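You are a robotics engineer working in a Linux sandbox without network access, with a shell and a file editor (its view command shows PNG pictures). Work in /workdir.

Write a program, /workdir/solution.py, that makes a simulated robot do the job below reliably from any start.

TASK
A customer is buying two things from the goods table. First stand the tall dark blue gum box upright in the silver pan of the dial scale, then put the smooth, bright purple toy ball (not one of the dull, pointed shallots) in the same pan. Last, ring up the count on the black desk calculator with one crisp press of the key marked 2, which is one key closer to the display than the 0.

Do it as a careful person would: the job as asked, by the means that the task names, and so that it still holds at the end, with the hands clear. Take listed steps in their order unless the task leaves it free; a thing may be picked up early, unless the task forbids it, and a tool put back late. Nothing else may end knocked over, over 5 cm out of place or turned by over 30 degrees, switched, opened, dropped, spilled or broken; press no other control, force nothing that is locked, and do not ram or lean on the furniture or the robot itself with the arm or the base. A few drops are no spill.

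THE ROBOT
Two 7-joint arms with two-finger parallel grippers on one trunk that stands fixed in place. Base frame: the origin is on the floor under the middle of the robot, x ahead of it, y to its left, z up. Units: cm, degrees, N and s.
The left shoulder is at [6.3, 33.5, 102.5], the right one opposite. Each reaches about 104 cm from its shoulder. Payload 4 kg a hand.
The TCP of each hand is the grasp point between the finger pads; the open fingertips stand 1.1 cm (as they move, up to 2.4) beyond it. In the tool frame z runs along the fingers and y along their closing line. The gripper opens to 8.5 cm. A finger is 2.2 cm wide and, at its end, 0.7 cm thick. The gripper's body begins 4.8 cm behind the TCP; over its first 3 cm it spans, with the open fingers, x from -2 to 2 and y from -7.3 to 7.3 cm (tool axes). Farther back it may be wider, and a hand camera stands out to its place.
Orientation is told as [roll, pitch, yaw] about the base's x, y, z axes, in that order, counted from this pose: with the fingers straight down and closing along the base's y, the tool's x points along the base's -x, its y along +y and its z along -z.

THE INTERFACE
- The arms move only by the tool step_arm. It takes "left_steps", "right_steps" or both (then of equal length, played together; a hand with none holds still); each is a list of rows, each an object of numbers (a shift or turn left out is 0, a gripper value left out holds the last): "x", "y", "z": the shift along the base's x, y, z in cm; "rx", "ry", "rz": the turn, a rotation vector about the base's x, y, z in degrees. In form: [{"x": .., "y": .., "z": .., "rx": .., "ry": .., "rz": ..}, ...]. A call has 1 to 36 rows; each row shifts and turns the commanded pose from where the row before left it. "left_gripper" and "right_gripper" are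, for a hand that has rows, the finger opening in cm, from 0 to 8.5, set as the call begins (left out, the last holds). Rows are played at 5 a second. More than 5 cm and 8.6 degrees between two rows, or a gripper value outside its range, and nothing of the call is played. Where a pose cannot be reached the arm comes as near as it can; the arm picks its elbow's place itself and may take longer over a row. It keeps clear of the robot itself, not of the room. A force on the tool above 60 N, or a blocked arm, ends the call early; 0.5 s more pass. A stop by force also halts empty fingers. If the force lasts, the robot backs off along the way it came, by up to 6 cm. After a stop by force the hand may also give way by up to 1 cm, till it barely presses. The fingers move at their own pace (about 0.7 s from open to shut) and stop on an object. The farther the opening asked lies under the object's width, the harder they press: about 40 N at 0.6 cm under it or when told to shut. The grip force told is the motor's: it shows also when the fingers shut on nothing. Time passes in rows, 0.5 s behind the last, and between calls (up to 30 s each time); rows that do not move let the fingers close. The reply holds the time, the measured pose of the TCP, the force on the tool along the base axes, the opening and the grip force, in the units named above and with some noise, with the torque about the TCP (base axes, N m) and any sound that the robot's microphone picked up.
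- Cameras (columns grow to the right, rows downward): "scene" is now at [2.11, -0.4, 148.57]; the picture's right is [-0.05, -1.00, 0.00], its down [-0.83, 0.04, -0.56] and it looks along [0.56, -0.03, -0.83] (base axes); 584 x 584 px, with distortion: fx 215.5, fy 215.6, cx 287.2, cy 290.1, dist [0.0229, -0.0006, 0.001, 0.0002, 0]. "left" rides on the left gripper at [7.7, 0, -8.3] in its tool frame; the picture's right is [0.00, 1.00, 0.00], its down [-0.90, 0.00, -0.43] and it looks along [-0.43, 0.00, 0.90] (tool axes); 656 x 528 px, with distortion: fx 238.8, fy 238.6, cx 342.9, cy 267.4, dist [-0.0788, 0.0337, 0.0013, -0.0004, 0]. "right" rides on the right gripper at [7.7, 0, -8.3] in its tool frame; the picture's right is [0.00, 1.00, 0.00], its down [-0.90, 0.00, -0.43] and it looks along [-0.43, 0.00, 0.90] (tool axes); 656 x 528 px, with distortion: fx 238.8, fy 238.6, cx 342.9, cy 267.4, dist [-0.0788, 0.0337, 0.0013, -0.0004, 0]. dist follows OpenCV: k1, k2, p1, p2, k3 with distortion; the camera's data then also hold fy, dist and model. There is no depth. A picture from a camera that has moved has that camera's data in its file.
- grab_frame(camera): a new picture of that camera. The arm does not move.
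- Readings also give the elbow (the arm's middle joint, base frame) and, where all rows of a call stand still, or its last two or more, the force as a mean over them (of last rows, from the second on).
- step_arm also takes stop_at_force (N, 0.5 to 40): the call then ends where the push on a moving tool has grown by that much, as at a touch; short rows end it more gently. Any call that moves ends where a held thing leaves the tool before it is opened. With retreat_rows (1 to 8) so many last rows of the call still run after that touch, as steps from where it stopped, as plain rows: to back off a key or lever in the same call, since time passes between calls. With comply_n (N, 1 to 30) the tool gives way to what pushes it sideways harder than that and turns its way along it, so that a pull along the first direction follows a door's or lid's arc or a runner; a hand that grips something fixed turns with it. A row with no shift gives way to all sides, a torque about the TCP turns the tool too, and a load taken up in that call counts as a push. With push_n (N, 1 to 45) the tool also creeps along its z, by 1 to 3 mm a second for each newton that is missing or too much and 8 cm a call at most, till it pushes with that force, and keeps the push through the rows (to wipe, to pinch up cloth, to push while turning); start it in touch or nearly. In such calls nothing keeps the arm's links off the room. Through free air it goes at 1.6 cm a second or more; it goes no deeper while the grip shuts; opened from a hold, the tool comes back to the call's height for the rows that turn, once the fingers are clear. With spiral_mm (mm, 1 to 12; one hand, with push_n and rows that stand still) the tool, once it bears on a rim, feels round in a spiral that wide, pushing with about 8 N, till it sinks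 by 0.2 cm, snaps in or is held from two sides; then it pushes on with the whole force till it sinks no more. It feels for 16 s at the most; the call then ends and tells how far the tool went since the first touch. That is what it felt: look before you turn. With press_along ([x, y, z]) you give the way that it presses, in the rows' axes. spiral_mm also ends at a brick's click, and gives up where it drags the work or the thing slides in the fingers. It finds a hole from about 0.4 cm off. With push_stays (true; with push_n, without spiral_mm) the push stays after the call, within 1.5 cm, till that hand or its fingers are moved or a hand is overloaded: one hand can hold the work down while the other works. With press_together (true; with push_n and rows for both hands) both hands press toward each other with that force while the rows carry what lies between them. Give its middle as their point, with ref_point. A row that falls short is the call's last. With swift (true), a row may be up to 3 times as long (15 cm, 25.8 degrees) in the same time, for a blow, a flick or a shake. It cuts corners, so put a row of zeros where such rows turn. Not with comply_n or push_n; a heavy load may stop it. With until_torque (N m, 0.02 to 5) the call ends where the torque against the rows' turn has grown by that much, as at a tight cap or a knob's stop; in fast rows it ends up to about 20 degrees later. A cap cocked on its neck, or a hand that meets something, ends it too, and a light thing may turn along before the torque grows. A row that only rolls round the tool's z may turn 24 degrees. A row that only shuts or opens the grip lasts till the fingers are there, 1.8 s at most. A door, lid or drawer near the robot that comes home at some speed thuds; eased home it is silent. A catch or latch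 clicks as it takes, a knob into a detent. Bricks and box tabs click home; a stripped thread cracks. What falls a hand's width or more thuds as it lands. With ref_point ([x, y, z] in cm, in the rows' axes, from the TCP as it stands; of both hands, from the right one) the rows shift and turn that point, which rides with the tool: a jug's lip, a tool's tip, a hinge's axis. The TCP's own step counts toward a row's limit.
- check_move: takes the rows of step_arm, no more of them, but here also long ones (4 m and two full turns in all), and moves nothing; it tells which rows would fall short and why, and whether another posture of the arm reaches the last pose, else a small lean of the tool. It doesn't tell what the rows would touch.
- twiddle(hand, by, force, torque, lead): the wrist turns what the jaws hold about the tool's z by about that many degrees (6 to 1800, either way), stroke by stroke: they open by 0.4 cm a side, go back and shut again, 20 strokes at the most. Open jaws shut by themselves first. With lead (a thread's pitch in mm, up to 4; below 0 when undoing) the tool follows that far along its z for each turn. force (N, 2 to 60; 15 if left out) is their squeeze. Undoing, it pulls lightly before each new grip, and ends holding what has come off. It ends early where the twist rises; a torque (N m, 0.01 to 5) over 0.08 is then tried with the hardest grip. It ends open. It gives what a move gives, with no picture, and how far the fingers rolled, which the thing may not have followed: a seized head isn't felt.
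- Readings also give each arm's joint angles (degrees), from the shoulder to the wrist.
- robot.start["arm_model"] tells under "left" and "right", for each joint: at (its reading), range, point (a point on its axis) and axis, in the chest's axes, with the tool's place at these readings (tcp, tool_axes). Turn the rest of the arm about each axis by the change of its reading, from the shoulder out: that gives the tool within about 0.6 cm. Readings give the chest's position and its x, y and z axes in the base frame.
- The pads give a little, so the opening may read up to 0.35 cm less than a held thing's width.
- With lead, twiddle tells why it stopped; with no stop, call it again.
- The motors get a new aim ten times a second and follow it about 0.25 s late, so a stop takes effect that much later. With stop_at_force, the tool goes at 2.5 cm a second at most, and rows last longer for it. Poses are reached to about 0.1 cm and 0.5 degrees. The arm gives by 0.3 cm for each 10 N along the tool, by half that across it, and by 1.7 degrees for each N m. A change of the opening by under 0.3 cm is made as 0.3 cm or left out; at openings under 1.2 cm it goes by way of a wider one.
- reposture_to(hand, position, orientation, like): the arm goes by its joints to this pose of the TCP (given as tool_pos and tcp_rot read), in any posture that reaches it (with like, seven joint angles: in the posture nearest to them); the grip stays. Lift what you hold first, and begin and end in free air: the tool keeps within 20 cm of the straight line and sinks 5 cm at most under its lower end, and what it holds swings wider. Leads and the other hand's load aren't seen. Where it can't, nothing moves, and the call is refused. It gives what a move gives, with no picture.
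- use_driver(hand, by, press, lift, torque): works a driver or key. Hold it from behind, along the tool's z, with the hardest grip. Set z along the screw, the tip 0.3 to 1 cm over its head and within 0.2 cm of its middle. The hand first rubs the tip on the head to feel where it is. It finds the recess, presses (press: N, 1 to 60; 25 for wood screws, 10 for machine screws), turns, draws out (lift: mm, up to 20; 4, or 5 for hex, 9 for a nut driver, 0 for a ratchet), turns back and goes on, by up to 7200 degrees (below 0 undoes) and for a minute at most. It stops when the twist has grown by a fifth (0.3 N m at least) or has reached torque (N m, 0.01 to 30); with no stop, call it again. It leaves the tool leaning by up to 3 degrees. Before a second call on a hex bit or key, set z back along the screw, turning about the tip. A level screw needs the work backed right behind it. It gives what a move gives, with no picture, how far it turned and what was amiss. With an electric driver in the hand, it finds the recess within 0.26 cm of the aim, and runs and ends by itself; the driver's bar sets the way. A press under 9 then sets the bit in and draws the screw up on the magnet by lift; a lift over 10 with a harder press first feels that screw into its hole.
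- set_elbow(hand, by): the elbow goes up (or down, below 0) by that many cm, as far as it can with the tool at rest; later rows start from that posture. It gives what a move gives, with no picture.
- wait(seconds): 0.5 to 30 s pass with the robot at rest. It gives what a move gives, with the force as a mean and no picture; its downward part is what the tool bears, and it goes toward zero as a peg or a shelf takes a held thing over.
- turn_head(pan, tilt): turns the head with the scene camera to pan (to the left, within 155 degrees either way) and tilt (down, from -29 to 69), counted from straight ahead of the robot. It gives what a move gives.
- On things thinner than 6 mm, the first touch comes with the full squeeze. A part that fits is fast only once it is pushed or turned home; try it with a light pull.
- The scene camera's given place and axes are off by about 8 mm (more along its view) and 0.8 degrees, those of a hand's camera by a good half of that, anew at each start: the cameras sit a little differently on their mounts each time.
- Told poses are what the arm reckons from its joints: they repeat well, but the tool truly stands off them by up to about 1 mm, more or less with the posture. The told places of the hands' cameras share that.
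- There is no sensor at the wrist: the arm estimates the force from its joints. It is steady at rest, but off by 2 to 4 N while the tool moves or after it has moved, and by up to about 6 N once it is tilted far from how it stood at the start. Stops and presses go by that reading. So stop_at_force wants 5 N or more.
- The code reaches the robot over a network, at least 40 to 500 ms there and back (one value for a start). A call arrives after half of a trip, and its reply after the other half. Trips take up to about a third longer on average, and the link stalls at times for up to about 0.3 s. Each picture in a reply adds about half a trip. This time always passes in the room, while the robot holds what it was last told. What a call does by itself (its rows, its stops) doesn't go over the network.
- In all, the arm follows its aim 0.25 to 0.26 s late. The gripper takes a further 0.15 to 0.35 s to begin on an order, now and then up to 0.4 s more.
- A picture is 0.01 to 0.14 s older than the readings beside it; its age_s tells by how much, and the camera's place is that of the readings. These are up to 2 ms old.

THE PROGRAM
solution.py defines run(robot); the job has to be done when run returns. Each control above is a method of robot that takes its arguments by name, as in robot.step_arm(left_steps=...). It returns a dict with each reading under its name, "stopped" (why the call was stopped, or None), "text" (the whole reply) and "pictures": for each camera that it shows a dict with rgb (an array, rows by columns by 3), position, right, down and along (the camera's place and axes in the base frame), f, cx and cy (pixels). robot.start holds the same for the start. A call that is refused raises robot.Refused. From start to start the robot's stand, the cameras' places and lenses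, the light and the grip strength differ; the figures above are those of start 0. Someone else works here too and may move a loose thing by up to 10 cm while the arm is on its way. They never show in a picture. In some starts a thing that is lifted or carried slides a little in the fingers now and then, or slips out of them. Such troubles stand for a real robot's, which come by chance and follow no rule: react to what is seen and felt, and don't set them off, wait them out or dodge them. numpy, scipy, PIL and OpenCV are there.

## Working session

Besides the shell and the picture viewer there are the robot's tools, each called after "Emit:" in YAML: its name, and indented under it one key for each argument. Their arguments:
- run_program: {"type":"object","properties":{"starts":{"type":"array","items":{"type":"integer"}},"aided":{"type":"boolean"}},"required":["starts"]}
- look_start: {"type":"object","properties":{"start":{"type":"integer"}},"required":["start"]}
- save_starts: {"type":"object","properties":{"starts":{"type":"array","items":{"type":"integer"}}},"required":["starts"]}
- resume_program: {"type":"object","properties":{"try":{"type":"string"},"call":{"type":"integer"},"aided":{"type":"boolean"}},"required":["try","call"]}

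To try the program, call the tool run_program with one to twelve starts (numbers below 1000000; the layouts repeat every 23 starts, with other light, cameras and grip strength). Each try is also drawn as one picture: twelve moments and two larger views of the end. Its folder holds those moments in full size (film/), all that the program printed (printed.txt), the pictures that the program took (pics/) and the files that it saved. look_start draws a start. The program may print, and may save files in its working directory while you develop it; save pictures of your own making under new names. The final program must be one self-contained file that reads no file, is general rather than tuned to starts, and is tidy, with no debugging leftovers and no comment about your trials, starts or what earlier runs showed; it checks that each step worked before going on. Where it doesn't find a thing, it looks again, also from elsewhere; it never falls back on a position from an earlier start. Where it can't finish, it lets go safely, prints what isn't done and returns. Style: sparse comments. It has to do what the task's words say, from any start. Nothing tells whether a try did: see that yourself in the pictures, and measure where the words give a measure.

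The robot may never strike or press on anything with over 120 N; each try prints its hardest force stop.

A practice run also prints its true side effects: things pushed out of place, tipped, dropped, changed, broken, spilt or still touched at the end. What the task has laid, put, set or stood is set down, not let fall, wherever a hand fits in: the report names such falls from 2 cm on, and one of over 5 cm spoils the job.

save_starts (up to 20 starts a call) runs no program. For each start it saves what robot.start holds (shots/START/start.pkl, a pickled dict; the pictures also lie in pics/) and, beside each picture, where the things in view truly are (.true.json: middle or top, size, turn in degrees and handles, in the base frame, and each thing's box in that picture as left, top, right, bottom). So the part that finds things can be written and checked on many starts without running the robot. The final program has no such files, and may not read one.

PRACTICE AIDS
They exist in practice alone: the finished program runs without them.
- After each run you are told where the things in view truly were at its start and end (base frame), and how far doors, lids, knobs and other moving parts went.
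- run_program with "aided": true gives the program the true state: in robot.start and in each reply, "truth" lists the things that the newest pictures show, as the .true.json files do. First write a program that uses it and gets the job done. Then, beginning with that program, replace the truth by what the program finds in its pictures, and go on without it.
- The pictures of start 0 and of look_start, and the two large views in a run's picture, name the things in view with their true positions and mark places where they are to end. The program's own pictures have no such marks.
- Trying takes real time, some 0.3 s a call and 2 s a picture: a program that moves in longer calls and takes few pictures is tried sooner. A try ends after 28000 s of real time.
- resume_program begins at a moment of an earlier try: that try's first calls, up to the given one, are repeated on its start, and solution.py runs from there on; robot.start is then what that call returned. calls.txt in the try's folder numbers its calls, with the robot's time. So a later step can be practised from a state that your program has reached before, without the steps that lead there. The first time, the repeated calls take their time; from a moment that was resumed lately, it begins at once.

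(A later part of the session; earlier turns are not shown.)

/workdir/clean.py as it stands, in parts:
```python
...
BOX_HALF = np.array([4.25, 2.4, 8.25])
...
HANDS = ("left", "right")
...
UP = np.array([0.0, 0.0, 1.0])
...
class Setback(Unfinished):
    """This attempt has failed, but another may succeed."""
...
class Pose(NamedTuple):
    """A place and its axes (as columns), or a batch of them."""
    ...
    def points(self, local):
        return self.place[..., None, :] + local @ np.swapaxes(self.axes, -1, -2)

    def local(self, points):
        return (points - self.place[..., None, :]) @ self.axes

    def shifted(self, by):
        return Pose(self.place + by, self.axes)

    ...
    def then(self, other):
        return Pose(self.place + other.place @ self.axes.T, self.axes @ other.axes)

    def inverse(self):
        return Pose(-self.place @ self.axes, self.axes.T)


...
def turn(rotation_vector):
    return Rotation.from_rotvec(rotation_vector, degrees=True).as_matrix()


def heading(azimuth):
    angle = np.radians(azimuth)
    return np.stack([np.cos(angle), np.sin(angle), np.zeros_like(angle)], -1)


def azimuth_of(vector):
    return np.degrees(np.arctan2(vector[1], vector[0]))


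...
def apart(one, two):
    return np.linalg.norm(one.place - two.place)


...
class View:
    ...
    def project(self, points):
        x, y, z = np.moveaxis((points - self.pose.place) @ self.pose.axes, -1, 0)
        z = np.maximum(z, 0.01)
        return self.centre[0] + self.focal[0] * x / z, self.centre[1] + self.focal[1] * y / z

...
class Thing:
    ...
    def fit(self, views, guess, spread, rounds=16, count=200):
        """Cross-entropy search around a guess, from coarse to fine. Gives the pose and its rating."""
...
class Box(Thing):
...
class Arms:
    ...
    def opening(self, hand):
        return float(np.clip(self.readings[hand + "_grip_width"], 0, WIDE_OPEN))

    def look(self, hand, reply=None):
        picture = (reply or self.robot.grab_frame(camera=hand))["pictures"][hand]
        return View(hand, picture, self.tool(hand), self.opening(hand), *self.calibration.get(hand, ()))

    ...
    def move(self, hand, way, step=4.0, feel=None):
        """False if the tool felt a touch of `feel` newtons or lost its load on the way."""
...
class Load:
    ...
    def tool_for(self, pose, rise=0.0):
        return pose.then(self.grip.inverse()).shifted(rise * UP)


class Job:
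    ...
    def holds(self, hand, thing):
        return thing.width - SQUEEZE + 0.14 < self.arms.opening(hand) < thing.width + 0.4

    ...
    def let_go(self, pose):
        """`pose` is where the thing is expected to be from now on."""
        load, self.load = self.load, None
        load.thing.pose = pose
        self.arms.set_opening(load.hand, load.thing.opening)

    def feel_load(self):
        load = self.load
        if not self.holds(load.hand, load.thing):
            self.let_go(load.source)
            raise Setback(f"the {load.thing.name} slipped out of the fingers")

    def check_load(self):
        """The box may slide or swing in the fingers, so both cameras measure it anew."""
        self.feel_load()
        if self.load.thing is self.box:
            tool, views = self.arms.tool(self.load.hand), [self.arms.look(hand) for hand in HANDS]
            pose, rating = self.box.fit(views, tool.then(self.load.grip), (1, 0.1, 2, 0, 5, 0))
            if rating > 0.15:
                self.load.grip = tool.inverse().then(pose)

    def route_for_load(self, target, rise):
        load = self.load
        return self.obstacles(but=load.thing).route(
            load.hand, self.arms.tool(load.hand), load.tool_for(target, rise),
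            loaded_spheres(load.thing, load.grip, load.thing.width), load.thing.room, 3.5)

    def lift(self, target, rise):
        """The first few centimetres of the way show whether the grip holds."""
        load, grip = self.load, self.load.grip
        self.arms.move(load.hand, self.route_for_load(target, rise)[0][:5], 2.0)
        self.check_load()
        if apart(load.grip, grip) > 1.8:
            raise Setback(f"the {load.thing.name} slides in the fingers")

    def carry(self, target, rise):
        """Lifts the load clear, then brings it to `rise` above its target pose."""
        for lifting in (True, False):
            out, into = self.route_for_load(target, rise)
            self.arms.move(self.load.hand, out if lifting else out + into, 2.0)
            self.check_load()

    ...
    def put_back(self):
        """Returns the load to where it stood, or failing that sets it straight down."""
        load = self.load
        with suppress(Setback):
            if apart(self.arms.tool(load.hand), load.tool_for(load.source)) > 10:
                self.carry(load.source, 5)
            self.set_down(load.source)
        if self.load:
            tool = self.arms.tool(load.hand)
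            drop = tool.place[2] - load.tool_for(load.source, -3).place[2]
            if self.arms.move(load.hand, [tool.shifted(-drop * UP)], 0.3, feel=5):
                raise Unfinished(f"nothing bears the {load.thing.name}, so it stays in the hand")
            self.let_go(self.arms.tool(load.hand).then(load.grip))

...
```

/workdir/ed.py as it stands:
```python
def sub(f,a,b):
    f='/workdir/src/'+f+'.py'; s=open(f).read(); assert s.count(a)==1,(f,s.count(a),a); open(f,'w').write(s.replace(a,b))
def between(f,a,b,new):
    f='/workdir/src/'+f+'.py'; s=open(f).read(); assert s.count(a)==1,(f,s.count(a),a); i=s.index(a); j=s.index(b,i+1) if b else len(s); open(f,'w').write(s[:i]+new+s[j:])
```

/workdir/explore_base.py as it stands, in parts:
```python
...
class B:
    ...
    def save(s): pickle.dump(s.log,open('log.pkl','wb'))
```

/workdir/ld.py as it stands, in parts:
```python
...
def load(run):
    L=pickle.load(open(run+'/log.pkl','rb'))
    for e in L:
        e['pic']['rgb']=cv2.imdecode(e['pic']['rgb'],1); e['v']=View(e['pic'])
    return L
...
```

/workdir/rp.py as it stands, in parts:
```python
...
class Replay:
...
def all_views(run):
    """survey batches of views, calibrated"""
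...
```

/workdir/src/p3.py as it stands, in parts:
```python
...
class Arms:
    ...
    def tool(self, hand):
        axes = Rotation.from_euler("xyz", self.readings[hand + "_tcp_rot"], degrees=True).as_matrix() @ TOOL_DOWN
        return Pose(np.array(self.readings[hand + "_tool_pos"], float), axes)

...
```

View /workdir/v/a.png

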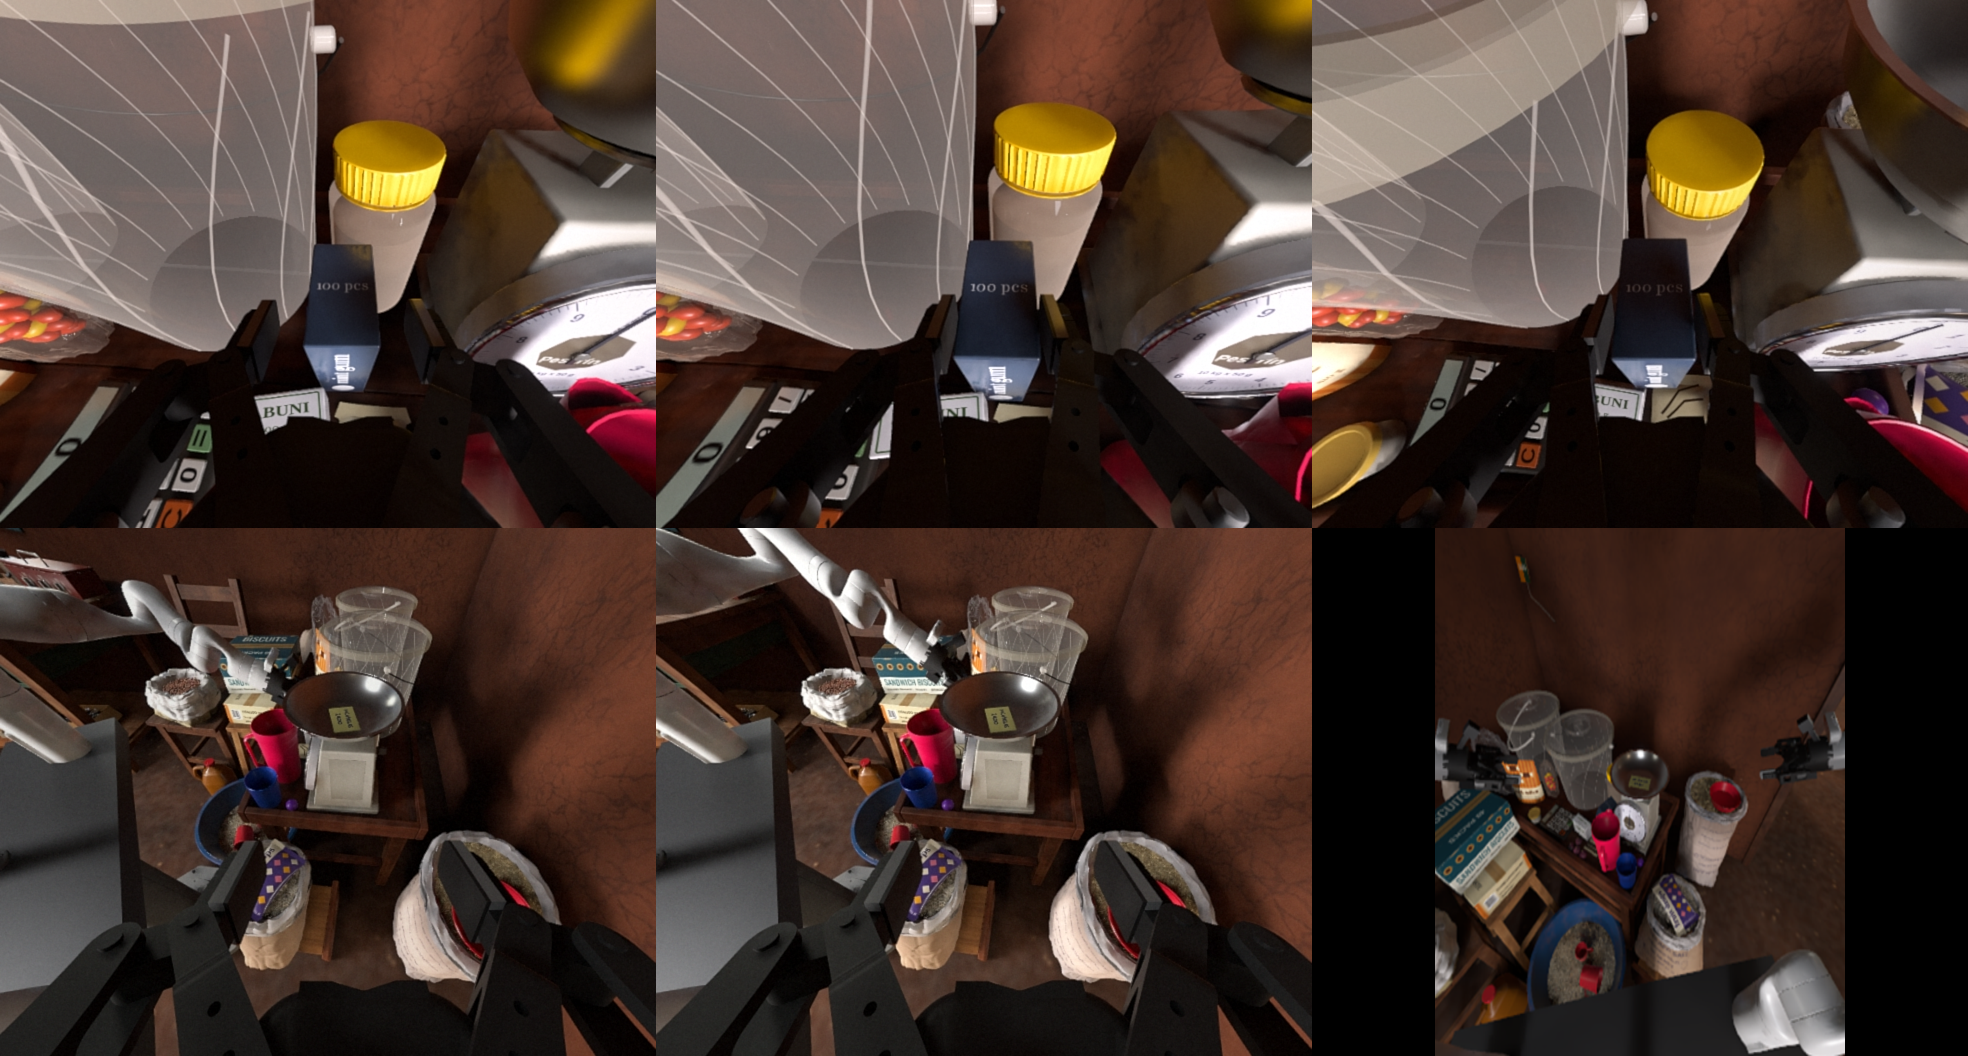

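```bash
cd /workdir && cat sl.py; python sl.py 030; for s in 116 118 202; do echo $s; grep -n -A12 "^R 54\|^R 5[0-9] " runs/030_start$s/out.txt | head -22 | cut -c1-150; done; python - <<'E'
import glob
from PIL import Image
W=Image.new('RGB',(656*3,528*2))
for i,s in enumerate([107,116,118,202,204,205]):
    fs=sorted(glob.glob(f'runs/030_start{s}/pics/*_left.png'))
    print(s,[f[-12:-9] for f in fs][:14])
    W.paste(Image.open(fs[8]).convert('RGB'),(656*(i%3),528*(i//3)))
W.resize((1476,792)).save('v/a.png')
E
```

```text
import sys,glob,re,numpy as np
for d in sorted(glob.glob('runs/%s_*'%sys.argv[1])):
    tool={}; o=[]; w=[]; bw=[]
    for l in open(d+'/out.txt'):
        m=re.match(r'  m (\w) \d+ \[(.*?)\] \[(.*?)\] (\S+) (\S+)',l)
        if m:
            tool=np.array(m[2].split(),float); g=float(m[4])
            if 4.5<g<5 and float(m[5])>3: w.append(float(m[5]))
            if 3<g<3.6: bw.append((g,float(m[5])))
        m=re.match(r'F Box 2 \S+ \[(.*?)\] tilt (\d+)',l)
        if m and 4.5<g<5: o.append(((np.array(m[1].split(),float)-tool)[2],int(m[2])))
    o=np.array(o); bw=np.array(bw)
    if len(o) and len(bw) and (np.ptp(o[:,0])>0.45 or o[:,1].max()>2 or o[:,0].min()<-3.3 or np.ptp(bw[:,0])>.09): print(d[5:],o[:,0].round(1),o[:,1],'F',min(w),'ball',bw.min(0),bw.max(0))
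030_start116 [-2.8 -2.7 -2.7 -2.7] [3. 0. 1. 0.] F 12.5 ball [ 3.36 17.9 ] [ 3.36 18.8 ]
030_start118 [-3.  -2.9 -3.5 -3.1] [4. 1. 6. 0.] F 11.5 ball [ 3.36 19.8 ] [ 3.36 20.1 ]
030_start202 [-2.8 -2.7 -2.6 -2.7] [3. 2. 2. 0.] F 11.4 ball [ 3.36 20.7 ] [ 3.36 21.8 ]
030_start204 [-2.9 -3.4 -3.2 -3.2] [3. 4. 0. 0.] F 16.1 ball [ 3.36 20.2 ] [ 3.36 21.  ]
030_start205 [-2.8 -2.8 -2.6 -2.6] [3. 3. 3. 0.] F 18.2 ball [ 3.41 17.7 ] [ 3.41 18.7 ]
116
28:R 54 8 ('left', '[77.3 -1.4 72.4]', 'az -40 tilt 62', '[-0.8 0.6 8.5]', 'gap 0.62')
29-R 9 3 ('left', '[ 69.1 -19.2 98.4]', 'az -40 tilt 62', '[0. 0. 4.]', 'gap 0.00')
30-  m l 3 [ 56. 28. 110.] [-47  31 -32  90 -48  72 111] 7.04 0.0 t 97.7 
31-  m l 13 [76.5 -0.7 80.9] [  21   61    6   89 -142   39  154] 7.04 0.1 t 101.9 
32-F Box 1 0.89 [79.6 -3.6 69.6] tilt 0
33-F Box 1 0.90 [79.6 -3.6 69.5] tilt 0
34-  m l 19 [77.3 -1.6 72.2] [  24   72   11   82 -146   44  153] 7.04 0.1 t 107.2 
35-  m l 3 [77.3 -1.5 72.2] [  24   72   11   83 -146   44  153] 4.72 12.7 t 109.3 
36-  m l 5 [76.4 0.3 79.3] [  23   63   11   89 -140   43  150] 4.72 12.5 t 113.0 
37-F Box 2 0.43 [79.2 -2.1 76.5] tilt 3
38-  m l 20 [ 67.6  5.2 107.5] [  15   24    3  102 -102   26  116] 4.72 12.5 t 120.6 
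39-F Box 2 0.82 [ 70.1  3. 104.8] tilt 0
40-  m l 13 [ 68.9 -19.1 107.1] [  31   39  -13   77 -107   -5  114] 4.72 12.8 t 126.4 
118
27:R 54 8 ('left', '[79.2 7.5 72.6]', 'az -34 tilt 56', '[-0.8 0.6 8.5]', 'gap 0.52')
28-R 9 3 ('left', '[ 73. -11.  98.4]', 'az -34 tilt 56', '[0. 0. 4.]', 'gap 0.00')
29-  m l 3 [ 56.  28.1 110. ] [-53  28 -37  98 -52  63 111] 7.03 0.0 t 97.9 
30-  m l 12 [78.5 8.1 81.1] [  13   57    2   90 -137   29  151] 7.03 0.1 t 102.9 
31-F Box 1 0.94 [82.1 5.6 69.8] tilt 0
32-F Box 1 0.96 [82.2 5.6 69.6] tilt 0
33-  m l 19 [79.3 7.6 72.3] [  16   69    8   84 -141   36  152] 7.03 0.0 t 108.5 
34-  m l 3 [79.3 7.6 72.4] [  16   68    8   85 -141   36  152] 4.72 11.6 t 110.5 
35-  m l 5 [79.2 8.3 79.6] [  14   59    5   88 -134   31  147] 4.72 12.4 t 113.7 
36-F Box 2 0.45 [82.4 6.1 76.6] tilt 4
37-  m l 20 [ 70.4 13.5 107.8] [  4  23  -2  97 -72  23  88] 4.72 11.8 t 121.2 
38-F Box 2 0.67 [ 73.3 11.5 104.9] tilt 1
39-  m l 13 [ 72.8 -11. 107.1] [ 45  37  21  77 -54  14  45] 4.72 11.6 t 126.7 
202
27:R 54 8 ('left', '[79.4 -1.5 72.8]', 'az -43 tilt 56', '[-0.7 0.7 8.5]', 'gap 0.37')
28-R 9 3 ('left', '[ 70.1 -18.6 98.5]', 'az -43 tilt 56', '[0. 0. 4.]', 'gap 0.00')
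29-  m l 3 [ 56.  27.9 110. ] [-48  30 -32  92 -49  71 112] 7.05 0.1 t 86.1 
30-  m l 14 [78.7 -0.8 81.4] [-12  81 -67  79 -56 -21 124] 7.05 0.1 t 90.2 
31-F Box 1 0.95 [82. -4. 70.] tilt 0
32-F Box 1 0.99 [82.1 -4. 69.6] tilt 0
33-  m l 19 [79.7 -1.6 72.3] [-11  92 -67  72 -47 -17 125] 7.05 0.0 t 95.3 
34-  m l 3 [79.6 -1.6 72.3] [-11  92 -67  72 -47 -17 125] 4.73 11.4 t 97.1 
35-  m l 5 [79.2 -1.3 79.6] [-11  83 -65  76 -58 -18 127] 4.73 11.8 t 100.4 
36-F Box 2 0.47 [81.9 -4. 76.8] tilt 3
37-  m l 20 [ 70.3  3.7 107.9] [ -25   54  -82   88 -104  -31  154] 4.73 11.4 t 107.2 
38-F Box 2 0.63 [ 72.9  1.1 105.2] tilt 2
39-  m l 12 [ 69.9 -18.5 107. ] [  8  55 -66  70 -91 -34 131] 4.73 11.7 t 111.7 
107 ['000', '002', '037', '040', '043', '047', '050', '058', '064', '067', '107', '110', '113', '116']
116 ['000', '002', '038', '042', '045', '049', '052', '062', '068', '072', '075', '080', '088', '126']
118 ['000', '002', '038', '042', '045', '049', '053', '061', '067', '071', '074', '079', '087', '124']
202 ['000', '002', '038', '041', '045', '048', '052', '060', '066', '070', '073', '078', '086', '124']
204 ['000', '002', '037', '040', '043', '047', '050', '060', '065', '069', '072', '077', '084', '123']
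205 ['000', '002', '038', '041', '045', '048', '052', '062', '067', '072', '075', '080', '087', '125']
```

View /workdir/v/a.png

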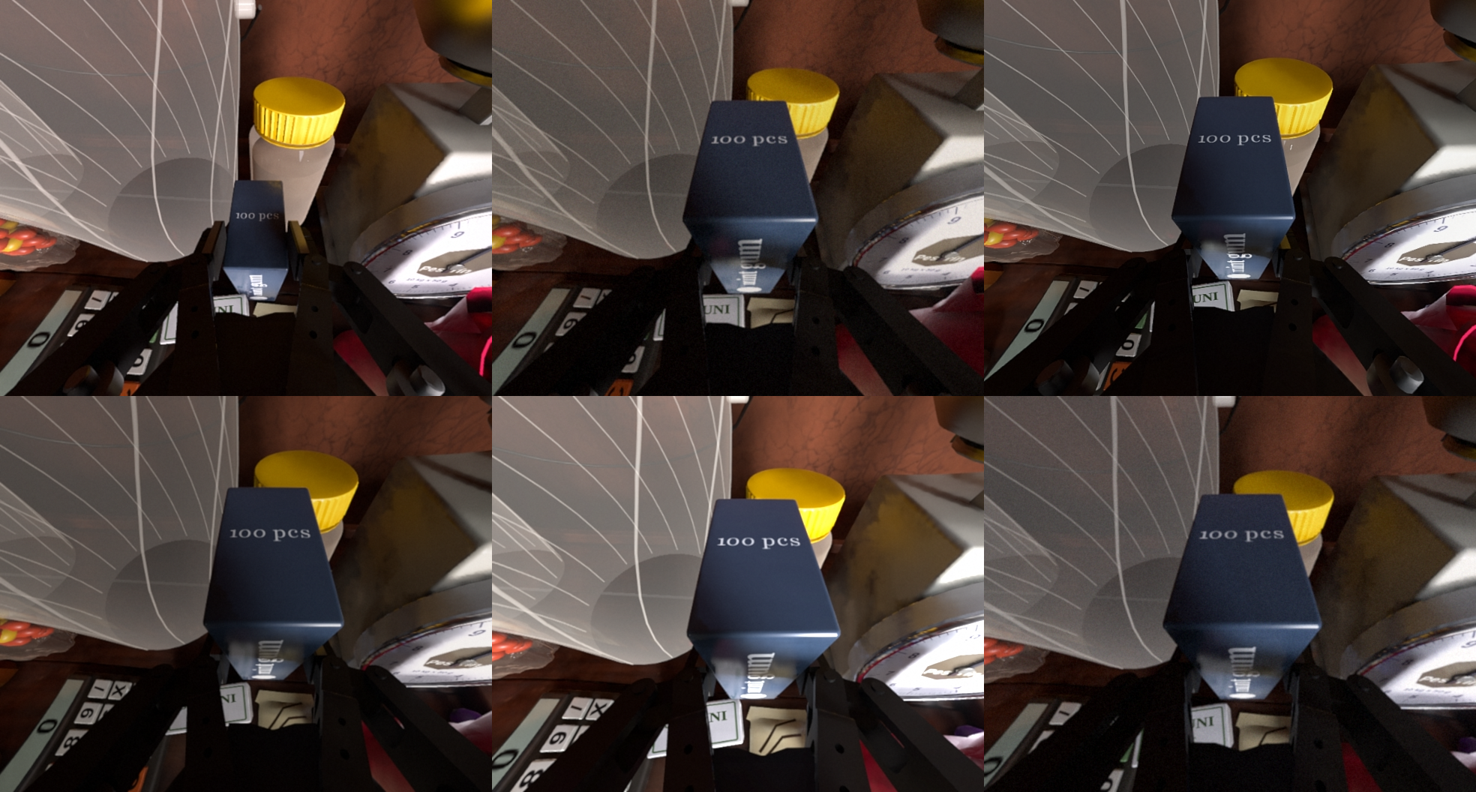

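```bash
cd /workdir && cat rp.py; cat src/dev.py | head -120
```

```text
import pickle,sys,cv2,numpy as np
class End(Exception): pass
class Replay:
    class Refused(Exception): pass
    def __init__(s,run):
        s.rec=pickle.load(open(run+'/rec.pkl','rb')); s.k=1
        for _,_,r in s.rec:
            for p in r['pictures'].values(): p['rgb']=cv2.imdecode(p['rgb'],1)
        s.start=s.rec[0][2]
    def __getattr__(s,name):
        def call(**kw):
            if s.k>=len(s.rec) or s.rec[s.k][0]!=name: raise End(s.k,name)
            s.k+=1; return s.rec[s.k-1][2]
        return call
    def truth(s):
        T={}
        for _,_,r in s.rec[:s.k]:
            for t in r.get('truth',[]): T[t['name']]=t
        return T
def ready(run):
    import clean,os
    r=Replay(run); j=clean.Job(r); f=run+'/ready.pkl'
    if os.path.exists(f):
        d=pickle.load(open(f,'rb')); r.k=d.pop('k'); j.arms.readings=d.pop('readings'); j.arms.calibration=d.pop('mounts'); j.__dict__.update(d)
    else:
        j.get_ready(); pickle.dump(dict({k:v for k,v in j.__dict__.items() if k!='arms'},k=r.k,readings=j.arms.readings,mounts=j.arms.calibration),open(f,'wb'))
    return j,r
def all_views(run):
    """survey batches of views, calibrated"""
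    import clean,os
    r=Replay(run); a=clean.Arms(r); B=[[a.look(h,r.start) for h in clean.HANDS]]; last='start'
    for k,(n,kw,rep) in enumerate(r.rec[1:],1):
        if n in('step_arm','reposture_to'): a.readings=rep
        if n=='grab_frame' and (k<6 or r.rec[k-2][0]=='check_move') and a.opening(kw['camera'])>8:
            if k>8 and kw['camera']=='right' and last=='left' and len(B[-1])>4: B.append([])
            B[-1].append(a.look(kw['camera'],rep)); last=kw['camera']
    f=run+'/calib.pkl'
    if not os.path.exists(f): pickle.dump(clean.calibrate(B[0]),open(f,'wb'))
    m=pickle.load(open(f,'rb'))
    for b in B:
        for v in b: v.tint=m[v.hand][1]; v.correct(m[v.hand][0])
    return B
def survey_of(run,k=0):
    import clean,os
    V=[v for v in all_views(run)[k] if v.pose.place[2]>clean.WORK_HEIGHTS[-1]]; f=run+'/cloud%d.npy'%k
    if not os.path.exists(f): np.save(f,clean.point_cloud(V,clean.WORK_HEIGHTS))
    return clean.Survey(V,np.load(f))


import pickle as _pk, time as _tm
_run = run
def _f(a): return np.array2string(np.asarray(a,float),precision=1,suppress_small=True,max_line_width=300).replace('  ',' ')
def run(robot):
    out = open('out.txt','w'); rec = []; TR = {}
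    def P(*a): print(*a,file=out,flush=True)
    def pack(r):
        r = dict(r); r['pictures'] = {c: dict(p, rgb=cv2.imencode('.png',p['rgb'])[1]) for c,p in r.get('pictures',{}).items()}
        for t in r.get('truth',[]): TR[t['name']] = t
        return r
    class Rec:
        Refused = robot.Refused; start = robot.start
        def __getattr__(s, name):
            def call(**kw):
                r = getattr(robot,name)(**kw); rec.append((name,kw,pack(r)))
                if name == 'step_arm':
                    h = 'left' if 'left_steps' in kw else 'right'
                    P('  m',h[0],len(kw[h+'_steps']),_f(r[h+'_tool_pos']),np.int32(r[h+'_joint angles']),r[h+'_grip_width'],r[h+'_grip_force'],'t',r['clock'],(r['stopped'] or '')[:75],*[l for l in r['text'].split('\n') if 'heard' in l or 'reach' in l])
                if name == 'reposture_to': P('U',kw['hand'],np.int32(r[kw['hand']+'_joint angles']),r['stopped'])
                if name == 'check_move' and 'short' in r['text']: P('  c',r['text'][:200].replace('\n',' '))
                return r
            return call
    rec.append(('start',{},pack(robot.start)))
    names = {'Box':'mint gum box','Ball':'toy ball','Keypad':'calculator two key','Pan':'scale pan'}
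    fit = Thing.fit
    def spy(s, views, guess, spread, **kw):
        p, r = fit(s, views, guess, spread, **kw); t = TR.get(names.get(type(s).__name__))
        if tuple(spread) != tuple(s.spread): P('F',type(s).__name__,len(views),'%.2f'%r,_f(p.place),'tilt %.0f'%np.degrees(np.arccos(min(1,abs(p.axes[2,2])))),*(('err',_f(p.place-t['centre']),t.get('tilt')) if t else ()))
        return p, r
    Thing.fit = spy
    adopt = Thing.adopt
    def spy2(s, p, r):
        if s.pose is None or r < s.enough: P('A',type(s).__name__,'%.2f'%r,p and _f(p.place))
        return adopt(s,p,r)
    Thing.adopt = spy2
    ranked = Obstacles.ranked
    def spy3(s, options, spheres, *n):
        options = list(options); o = ranked(s, options, spheres, *n)
        P('R',len(options),len(o),*[(h,_f(p.place),'az %.0f tilt %.0f'%(azimuth_of(p.axes[:,2]),np.degrees(np.arccos(-p.axes[2,2]))),_f(w),'gap %.2f'%s.gaps(p,spheres[:80]).min()) for h,p,w,_ in o[:1]])
        return o
    Obstacles.ranked = spy3
    locate = Job.locate
    def spy4(s, things, *a):
        P('LOCATE',[t.name for t in things]); return locate(s, things, *a)
    Job.locate = spy4
    digits = Keypad.display; seen = []
    def spy5(s, view):
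        d = digits(s, view); seen.append(d)
        down, right = np.mgrid[1.5:-1.5:-0.06, -5:5:0.06]
        cv2.imwrite('disp%d.png'%len(seen), read(view.rgb, *view.project(s.pose.points(DISPLAY_MIDDLE + np.stack([right, down, 0*down], -1))))[...,::-1])
        P('D', d)
        return d
    Keypad.display = spy5
    mab = Job.map_around_ball
    def spy6(s):
        n = len(s.cloud); mab(s); _pk.dump((n,s.cloud,s.table,[tuple(t.pose) for t in (s.pan,s.box,s.ball)],s.pan.radius,s.pan.depth), open('map%d.pkl'%len(rec),'wb'))
    Job.map_around_ball = spy6
    Setback.__init__ = lambda s, m: P('S', m)
    try: _run(Rec())
    finally:
        Thing.fit, Thing.adopt, Obstacles.ranked, Job.locate, Keypad.display = fit, adopt, ranked, locate, digits
        Job.map_around_ball = mab
        _pk.dump(rec, open('rec.pkl','wb'))
```

```bash
cd /workdir && export OMP_NUM_THREADS=1 OPENBLAS_NUM_THREADS=1 && cat > t30.py <<'E'
from rp import *
import clean
from clean import *
run='runs/030_start107'
all_views(run); cal=pickle.load(open(run+'/calib.pkl','rb'))
r=Replay(run); a=Arms(r); a.calibration=cal; V=[]
for k,(n,kw,rep) in enumerate(r.rec[1:66],1):
    if n in('step_arm','reposture_to'):
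        a.readings=rep
        if k>46: print(k,rep['left_tool_pos'],rep['left_tcp_rot'],rep['left_ft_force'],rep['left_wrist_torque'],rep['left_grip_width'],rep['left_grip_force'])
    if n=='grab_frame' and k>46 and kw['camera']=='left': V.append(a.look('left',rep))
b=Box(); src=Pose(np.array([76.4,6.6,69.75]),turn(-33.5*UP))
def draw(im,v,p,c):
    C=p.points(np.array(list(product((-1,1),repeat=3)))*BOX_HALF); u=np.int32(np.stack(v.project(C),1))
    for i in range(8):
        for bit in (1,2,4):
            if not i&bit: cv2.line(im,tuple(map(int,u[i])),tuple(map(int,u[i|bit])),c,1)
O=[]
for v in V:
    im=np.uint8(255*(v.rgb/255)**.55).copy(); draw(im,v,src,(0,255,0)); O.append(cv2.resize(im[180:460,200:480],(640,640)))
cv2.imwrite('v/a.png',np.hstack(O)[...,::-1])
E
python t30.py
```

```text
48 [56.04, 28.04, 109.93] [-0.1, 61.9, 109.2] [-0.6, 2.1, 2.2] [0.33, 0.31, 0.02] 7.03 0.1
49 [72.78, 9.03, 81.16] [-0.1, 62.0, 146.2] [-1.4, 1.1, 2.5] [0.15, 0.19, -0.01] 7.03 0.1
51 [73.76, 8.34, 72.43] [-0.2, 62.1, 146.2] [-0.3, 2.3, 1.9] [0.01, 0.16, -0.19] 7.03 0.1
52 [73.8, 8.32, 72.4] [-0.1, 62.0, 146.3] [0.5, 1.7, 2.5] [0.15, 0.27, -0.12] 4.72 17.7
53 [73.27, 9.19, 79.65] [0.1, 61.6, 146.4] [-0.9, 1.1, 1.7] [0.11, 0.22, -0.1] 4.72 18.0
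56 [73.77, 8.53, 84.17] [0.0, 48.6, 146.2] [-0.4, 0.9, -1.4] [0.05, 0.21, -0.1] 4.69 18.4
59 [73.96, 8.3, 89.2] [-0.2, 47.0, 146.1] [-1.3, 0.9, -2.4] [-0.06, -0.1, -0.06] 4.69 18.4
60 [73.94, 8.28, 86.4] [-0.2, 47.0, 146.1] [-0.3, 0.8, 0.3] [-0.02, -0.06, -0.19] 4.69 18.1
61 [73.94, 8.29, 86.4] [-0.2, 47.0, 146.1] [-0.2, 1.8, 2.3] [-0.04, 0.12, -0.22] 7.07 0.0
62 [56.02, 28.06, 110.0] [-0.3, 61.7, 109.0] [-1.8, 1.9, 2.1] [0.28, 0.1, 0.14] 7.07 0.1
63 [56.05, 28.04, 109.99] [-0.2, 61.7, 109.0] [-1.8, 1.8, 2.1] [0.28, 0.1, 0.13] 7.07 0.2
65 [56.05, 28.04, 109.99] [-0.3, 61.7, 109.0] [-1.4, 1.8, 2.0] [0.37, 0.05, 0.2] 7.07 0.0
```

View /workdir/v/a.png

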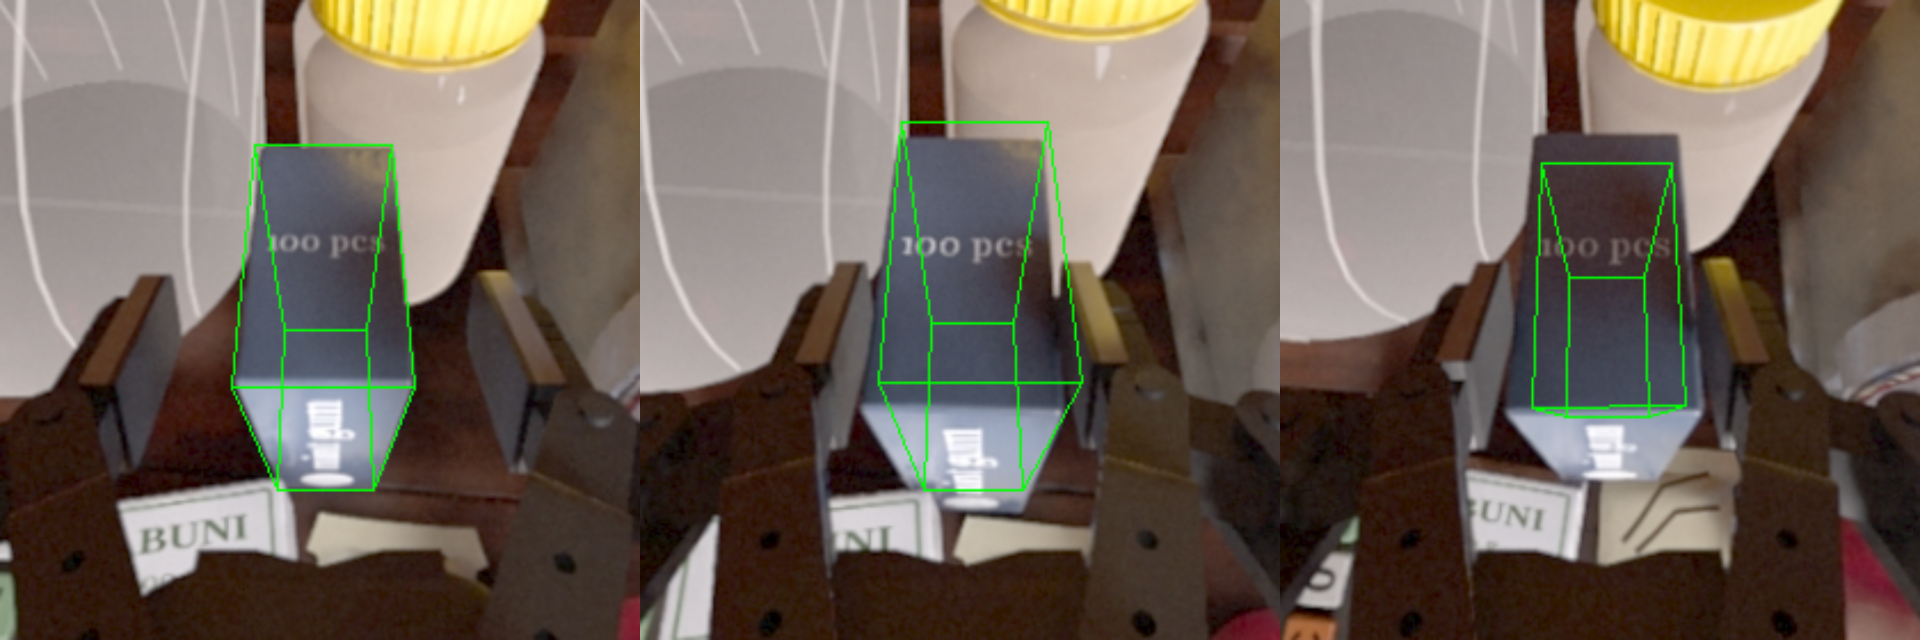

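```bash
cd /workdir && export OMP_NUM_THREADS=1 OPENBLAS_NUM_THREADS=1 && grep -H "^S " runs/0{18,19,24,25,26,27,30}*/out.txt | grep -v "did not reach" | sed 's/runs\///; s/\/out.txt:S//' | uniq -c | head -40; grep -l "left the tool" runs/*/out.txt; cat >> t30.py <<'E'
grip0=Pose(*V[1].tool).shifted(np.array([73.8, 8.32, 72.4])-V[1].tool.place).inverse().then(src)
for v in V[1:3]:
    print('tool',v.tool.place)
    for drop in (0,2,4,6,7.2):
      for sp in ((1,0.1,2,0,5,0),(0.5,0.1,1,0,3,0)):
        g=v.tool.then(grip0); p,r=b.fit([v],g.shifted(-drop*g.axes[:,2]),sp)
        print(drop,sp,'%.2f'%r,p.place.round(1),'tilt %.1f'%np.degrees(np.arcsin(p.axes[2,0])),'tcp in box',p.local(v.tool.place[None]).round(1))
E
python t30.py | tail -22
```

```text
      1 026_start123 no hand has room and reach to bring the gum box to the pan
      1 030_start107 the gum box slides in the fingers
runs/012_start17/out.txt
runs/012_start19/out.txt
tool [73.27  9.19 79.65]
0 (1, 0.1, 2, 0, 5, 0) 0.61 [76.   7.3 69.6] tilt 0.0 tcp in box [[-3.3  0.1 10.1]]
0 (0.5, 0.1, 1, 0, 3, 0) 0.43 [76.1  7.3 72.7] tilt 1.5 tcp in box [[-3.2 -0.   7.1]]
2 (1, 0.1, 2, 0, 5, 0) 0.62 [76.1  7.2 69.7] tilt 2.3 tcp in box [[-3.1  0.1 10. ]]
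2 (0.5, 0.1, 1, 0, 3, 0) 0.43 [76.   7.3 72.6] tilt 1.3 tcp in box [[-3.2  0.   7.1]]
4 (1, 0.1, 2, 0, 5, 0) 0.89 [78.4  5.7 68.3] tilt 14.7 tcp in box [[-3.1  0.1 12.5]]
4 (0.5, 0.1, 1, 0, 3, 0) 0.62 [76.1  7.2 69.7] tilt 2.4 tcp in box [[-3.   0.1 10.1]]
6 (1, 0.1, 2, 0, 5, 0) 0.80 [78.7  6.1 68.2] tilt 14.9 tcp in box [[-3.1 -0.4 12.7]]
6 (0.5, 0.1, 1, 0, 3, 0) 0.62 [76.1  7.2 69.7] tilt 2.4 tcp in box [[-3.   0.1 10.1]]
7.2 (1, 0.1, 2, 0, 5, 0) 0.89 [78.3  5.7 68.4] tilt 14.8 tcp in box [[-3.1  0.1 12.5]]
7.2 (0.5, 0.1, 1, 0, 3, 0) 0.61 [76.2  7.2 69.7] tilt 2.1 tcp in box [[-3.1  0.1 10.1]]
tool [73.77  8.53 84.17]
0 (1, 0.1, 2, 0, 5, 0) 0.47 [75.1  7.6 73.4] tilt -8.7 tcp in box [[-3.2  0.  10.4]]
0 (0.5, 0.1, 1, 0, 3, 0) 0.46 [75.   7.6 73.7] tilt -8.7 tcp in box [[-3.1  0.1 10.1]]
2 (1, 0.1, 2, 0, 5, 0) 0.47 [75.1  7.6 73.4] tilt -8.6 tcp in box [[-3.2  0.  10.4]]
2 (0.5, 0.1, 1, 0, 3, 0) 0.47 [75.1  7.6 73.4] tilt -8.6 tcp in box [[-3.2  0.  10.4]]
4 (1, 0.1, 2, 0, 5, 0) 0.47 [75.1  7.6 73.4] tilt -8.6 tcp in box [[-3.2  0.  10.4]]
4 (0.5, 0.1, 1, 0, 3, 0) 0.47 [75.1  7.6 73.4] tilt -8.6 tcp in box [[-3.2  0.  10.4]]
6 (1, 0.1, 2, 0, 5, 0) 0.50 [76.5  6.6 72.1] tilt 1.7 tcp in box [[-3.   0.1 12.2]]
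6 (0.5, 0.1, 1, 0, 3, 0) 0.47 [75.   7.6 73.4] tilt -9.3 tcp in box [[-3.3  0.1 10.4]]
7.2 (1, 0.1, 2, 0, 5, 0) 0.47 [75.1  7.6 73.4] tilt -8.6 tcp in box [[-3.2  0.  10.4]]
7.2 (0.5, 0.1, 1, 0, 3, 0) 0.47 [75.   7.6 73.4] tilt -9.3 tcp in box [[-3.3  0.1 10.4]]
```

```bash
cd /workdir && export OMP_NUM_THREADS=1 OPENBLAS_NUM_THREADS=1 && cat > t31.py <<'E'
from rp import *
import clean,glob,re,os
from clean import *
from multiprocessing import Pool
def one(run):
    if not os.path.exists(run+'/calib.pkl'): all_views(run)
    cal=pickle.load(open(run+'/calib.pkl','rb'))
    r=Replay(run); a=Arms(r); a.calibration=cal; b=Box(); grip=None; o=[]
    for k,(n,kw,rep) in enumerate(r.rec[1:],1):
        if n in('step_arm','reposture_to'):
            a.readings=rep
            if 4.5<a.opening('left')<5:
                if grip is None:
                    t=a.tool('left'); az=azimuth_of(t.axes[:,2]); tilt=np.arccos(-t.axes[2,2]); bite=2.3*np.sin(tilt)-1.95*np.cos(tilt)
                    p=t.place+(4.25-bite)*heading(az); p[2]=69.75; grip=t.inverse().then(Pose(p,turn(az*UP)))
            else: grip=None
        if n=='grab_frame' and grip and kw['camera']=='right' and r.rec[k-1][0]=='grab_frame' and r.rec[k-1][1]['camera']=='left':
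            V=[a.look('left',r.rec[k-1][2]),a.look('right',rep)]; t=a.tool('left')
            F=[b.fit(V,t.then(grip).shifted(-s*UP),(0.6,0.1,1.5,0,4,0)) for s in (0,3,6)]
            G=[f for f in F if f[1]>.15 and f[0].local(t.place)[0,2]<BOX_HALF[2]+2.5]
            if not G: o.append('none'); continue
            p,rt=max(G,key=lambda f:f[1]); grip=t.inverse().then(p)
            riv=max([f[1] for f in G if apart(f[0],p)>1.5],default=0)
            o.append('%.1f/%d/%d-%d'%(p.local(t.place)[0,2],np.degrees(np.arcsin(p.axes[2,0])),100*rt,100*riv))
    return run[5:]+' '+' '.join(o)
for l in Pool(2).imap(one,sorted(sum((glob.glob('runs/%s_*'%r) for r in sys.argv[1:]),[]))): print(l,flush=True)
E
timeout 570 python t31.py 025 026 027 030
```

```text
025_start108 2.9/1/57-44 2.7/2/71-0 2.6/-1/66-0
025_start109 2.7/0/69-0 2.9/0/63-0 2.8/0/66-0
025_start110 2.8/0/71-0 2.7/0/73-0 2.5/0/79-0
025_start111 2.9/-1/80-0 2.9/0/77-0 2.9/0/76-0
025_start112 2.7/0/67-53 3.1/-5/55-0 3.1/0/76-0
025_start113 2.8/0/86-0 2.8/0/72-0 2.7/0/73-0
025_start114 2.8/0/77-0 2.6/0/68-0 2.7/0/73-0
025_start115 2.7/0/81-0 2.8/0/63-0 2.8/0/67-0
025_start116 6.5/0/52-0 7.2/1/49-0 7.2/0/52-0
025_start117 2.9/0/85-0 2.8/0/73-0 2.8/0/75-0
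025_start118 7.6/0/38-0 7.2/-2/45-0 7.5/-1/50-0
025_start119 2.9/-6/68-0 3.2/-4/58-0 3.1/0/71-0
026_start115 2.8/0/75-0 2.8/0/62-0 2.8/0/62-0
026_start120 2.7/0/70-0 2.7/-1/60-0 2.7/0/66-0
026_start121 2.7/-1/69-0 2.8/0/67-0 2.8/1/69-0
026_start122 2.8/-1/57-47 2.6/2/69-0 2.9/1/65-0
026_start123 2.8/0/80-0 2.7/0/65-0 2.8/0/70-0
026_start124 3.3/-6/61-0 3.3/0/63-0 3.3/0/68-0
027_start122 2.7/-1/51-36 2.7/0/64-0 2.8/0/64-0
027_start123 2.9/0/71-0 2.8/0/69-0 2.8/0/69-0
027_start125 2.9/0/81-0 2.9/0/70-0 2.9/0/71-0
027_start134 2.7/-1/64-0 2.7/0/71-0 2.7/0/74-0
027_start200 2.7/0/64-0 2.8/0/64-0 2.7/0/71-0
027_start201 2.9/0/70-0 2.7/1/69-0 2.7/0/72-0
027_start202 6.0/0/75-0 6.0/0/61-46 5.9/0/58-0
027_start203 2.8/0/75-0 2.8/0/71-0 2.9/0/72-0
030_start107 10.0/2/31-0 10.4/-8/23-0
030_start116 2.6/-3/43-0 2.6/0/81-0 2.7/0/69-0 2.7/0/73-0
030_start118 2.8/-2/45-0 2.9/-1/67-0 3.1/-5/58-0 3.1/0/70-0
030_start202 2.6/-3/47-27 2.7/-1/63-0 2.7/1/71-0 2.7/0/72-0
030_start204 2.7/-3/42-0 3.2/-3/74-0 3.3/0/65-0 3.2/0/71-0
030_start205 2.6/-2/48-0 2.6/-2/65-0 2.7/2/81-0 2.6/0/72-0
```

```bash
cd /workdir && cat ed.py mk.sh && python - <<'E'
from ed import *
between('p4','    def check_load(self):','    def route_for_load(','''    def check_load(self):
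        """The box may slide or swing in the fingers, so both cameras measure it anew."""
        self.feel_load()
        if self.load.thing is self.box:
            tool, views = self.arms.tool(self.load.hand), [self.arms.look(hand) for hand in HANDS]
            held, best = tool.then(self.load.grip), 0.15
            for slide in (0, 3, 6):
                pose, rating = self.box.fit(views, held.shifted(-slide * UP), (0.6, 0.1, 1.5, 0, 4, 0))
                between_pads = pose.local(tool.place)[0, 2] < BOX_HALF[2] + 2.5
                if rating > best and between_pads:
                    self.load.grip, best = tool.inverse().then(pose), rating

''')
between('p4','    def lift(self','    def carry(','''    def lift(self, target, rise):
        """The first few centimetres show whether the grip holds. If it doesn't, the load goes back down."""
        load, grip, start = self.load, self.load.grip, self.arms.tool(self.load.hand)
        way = self.route_for_load(target, rise)[0][:5]
        self.arms.move(load.hand, way, 2.0)
        self.check_load()
        if apart(load.grip, grip) > 1.8:
            self.arms.move(load.hand, [*way[::-1], start], 0.22, feel=6)
            self.let_go(load.source)
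            raise Setback(f"the {load.thing.name} slides in the fingers")

''')
sub('p4','''            if apart(self.arms.tool(load.hand), load.tool_for(load.source)) > 10:
                self.carry(load.source, 5)
''','''            self.carry(load.source, 5)
''')
E
sh mk.sh; grep -n "def check_load" -A42 clean.py; sed -n 50,56p runs/030_start107/calls.txt
```

```text
def sub(f,a,b):
    f='/workdir/src/'+f+'.py'; s=open(f).read(); assert s.count(a)==1,(f,s.count(a),a); open(f,'w').write(s.replace(a,b))
def between(f,a,b,new):
    f='/workdir/src/'+f+'.py'; s=open(f).read(); assert s.count(a)==1,(f,s.count(a),a); i=s.index(a); j=s.index(b,i+1) if b else len(s); open(f,'w').write(s[:i]+new+s[j:])
cd /workdir; cat src/p0.py src/p1.py src/p2.py src/p3.py src/p4.py > clean.py
if [ "$1" = final ]; then cp clean.py solution.py; else cat clean.py src/dev.py > solution.py; fi
python -c "import solution" && wc -l clean.py
1225 clean.py
1048:    def check_load(self):
1049-        """The box may slide or swing in the fingers, so both cameras measure it anew."""
1050-        self.feel_load()
1051-        if self.load.thing is self.box:
1052-            tool, views = self.arms.tool(self.load.hand), [self.arms.look(hand) for hand in HANDS]
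1053-            held, best = tool.then(self.load.grip), 0.15
1054-            for slide in (0, 3, 6):
1055-                pose, rating = self.box.fit(views, held.shifted(-slide * UP), (0.6, 0.1, 1.5, 0, 4, 0))
1056-                between_pads = pose.local(tool.place)[0, 2] < BOX_HALF[2] + 2.5
1057-                if rating > best and between_pads:
1058-                    self.load.grip, best = tool.inverse().then(pose), rating
1059-
1060-    def route_for_load(self, target, rise):
1061-        load = self.load
1062-        return self.obstacles(but=load.thing).route(
1063-            load.hand, self.arms.tool(load.hand), load.tool_for(target, rise),
1064-            loaded_spheres(load.thing, load.grip, load.thing.width), load.thing.room, 3.5)
1065-
1066-    def lift(self, target, rise):
1067-        """The first few centimetres show whether the grip holds. If it doesn't, the load goes back down."""
1068-        load, grip, start = self.load, self.load.grip, self.arms.tool(self.load.hand)
1069-        way = self.route_for_load(target, rise)[0][:5]
1070-        self.arms.move(load.hand, way, 2.0)
1071-        self.check_load()
1072-        if apart(load.grip, grip) > 1.8:
1073-            self.arms.move(load.hand, [*way[::-1], start], 0.22, feel=6)
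1074-            self.let_go(load.source)
1075-            raise Setback(f"the {load.thing.name} slides in the fingers")
1076-
1077-    def carry(self, target, rise):
1078-        """Lifts the load clear, then brings it to `rise` above its target pose."""
1079-        for lifting in (True, False):
1080-            out, into = self.route_for_load(target, rise)
1081-            self.arms.move(self.load.hand, out if lifting else out + into, 2.0)
1082-            self.check_load()
1083-
1084-    def set_down(self, target):
1085-        """Lowers the load until it bears on its support."""
1086-        load = self.load
1087-        for _ in range(3):
1088-            self.arms.move(load.hand, [load.tool_for(target, 2)], 0.5, feel=8)
1089-            self.check_load()
1090-            self.arms.move(load.hand, [load.tool_for(target, 1.2)], 0.4, feel=8)
50 83.3 s grab_frame
51 88.0 s step_arm
52 90.3 s step_arm
53 93.4 s step_arm
54 93.5 s grab_frame
55 93.8 s grab_frame
56 96.6 s step_arm
```

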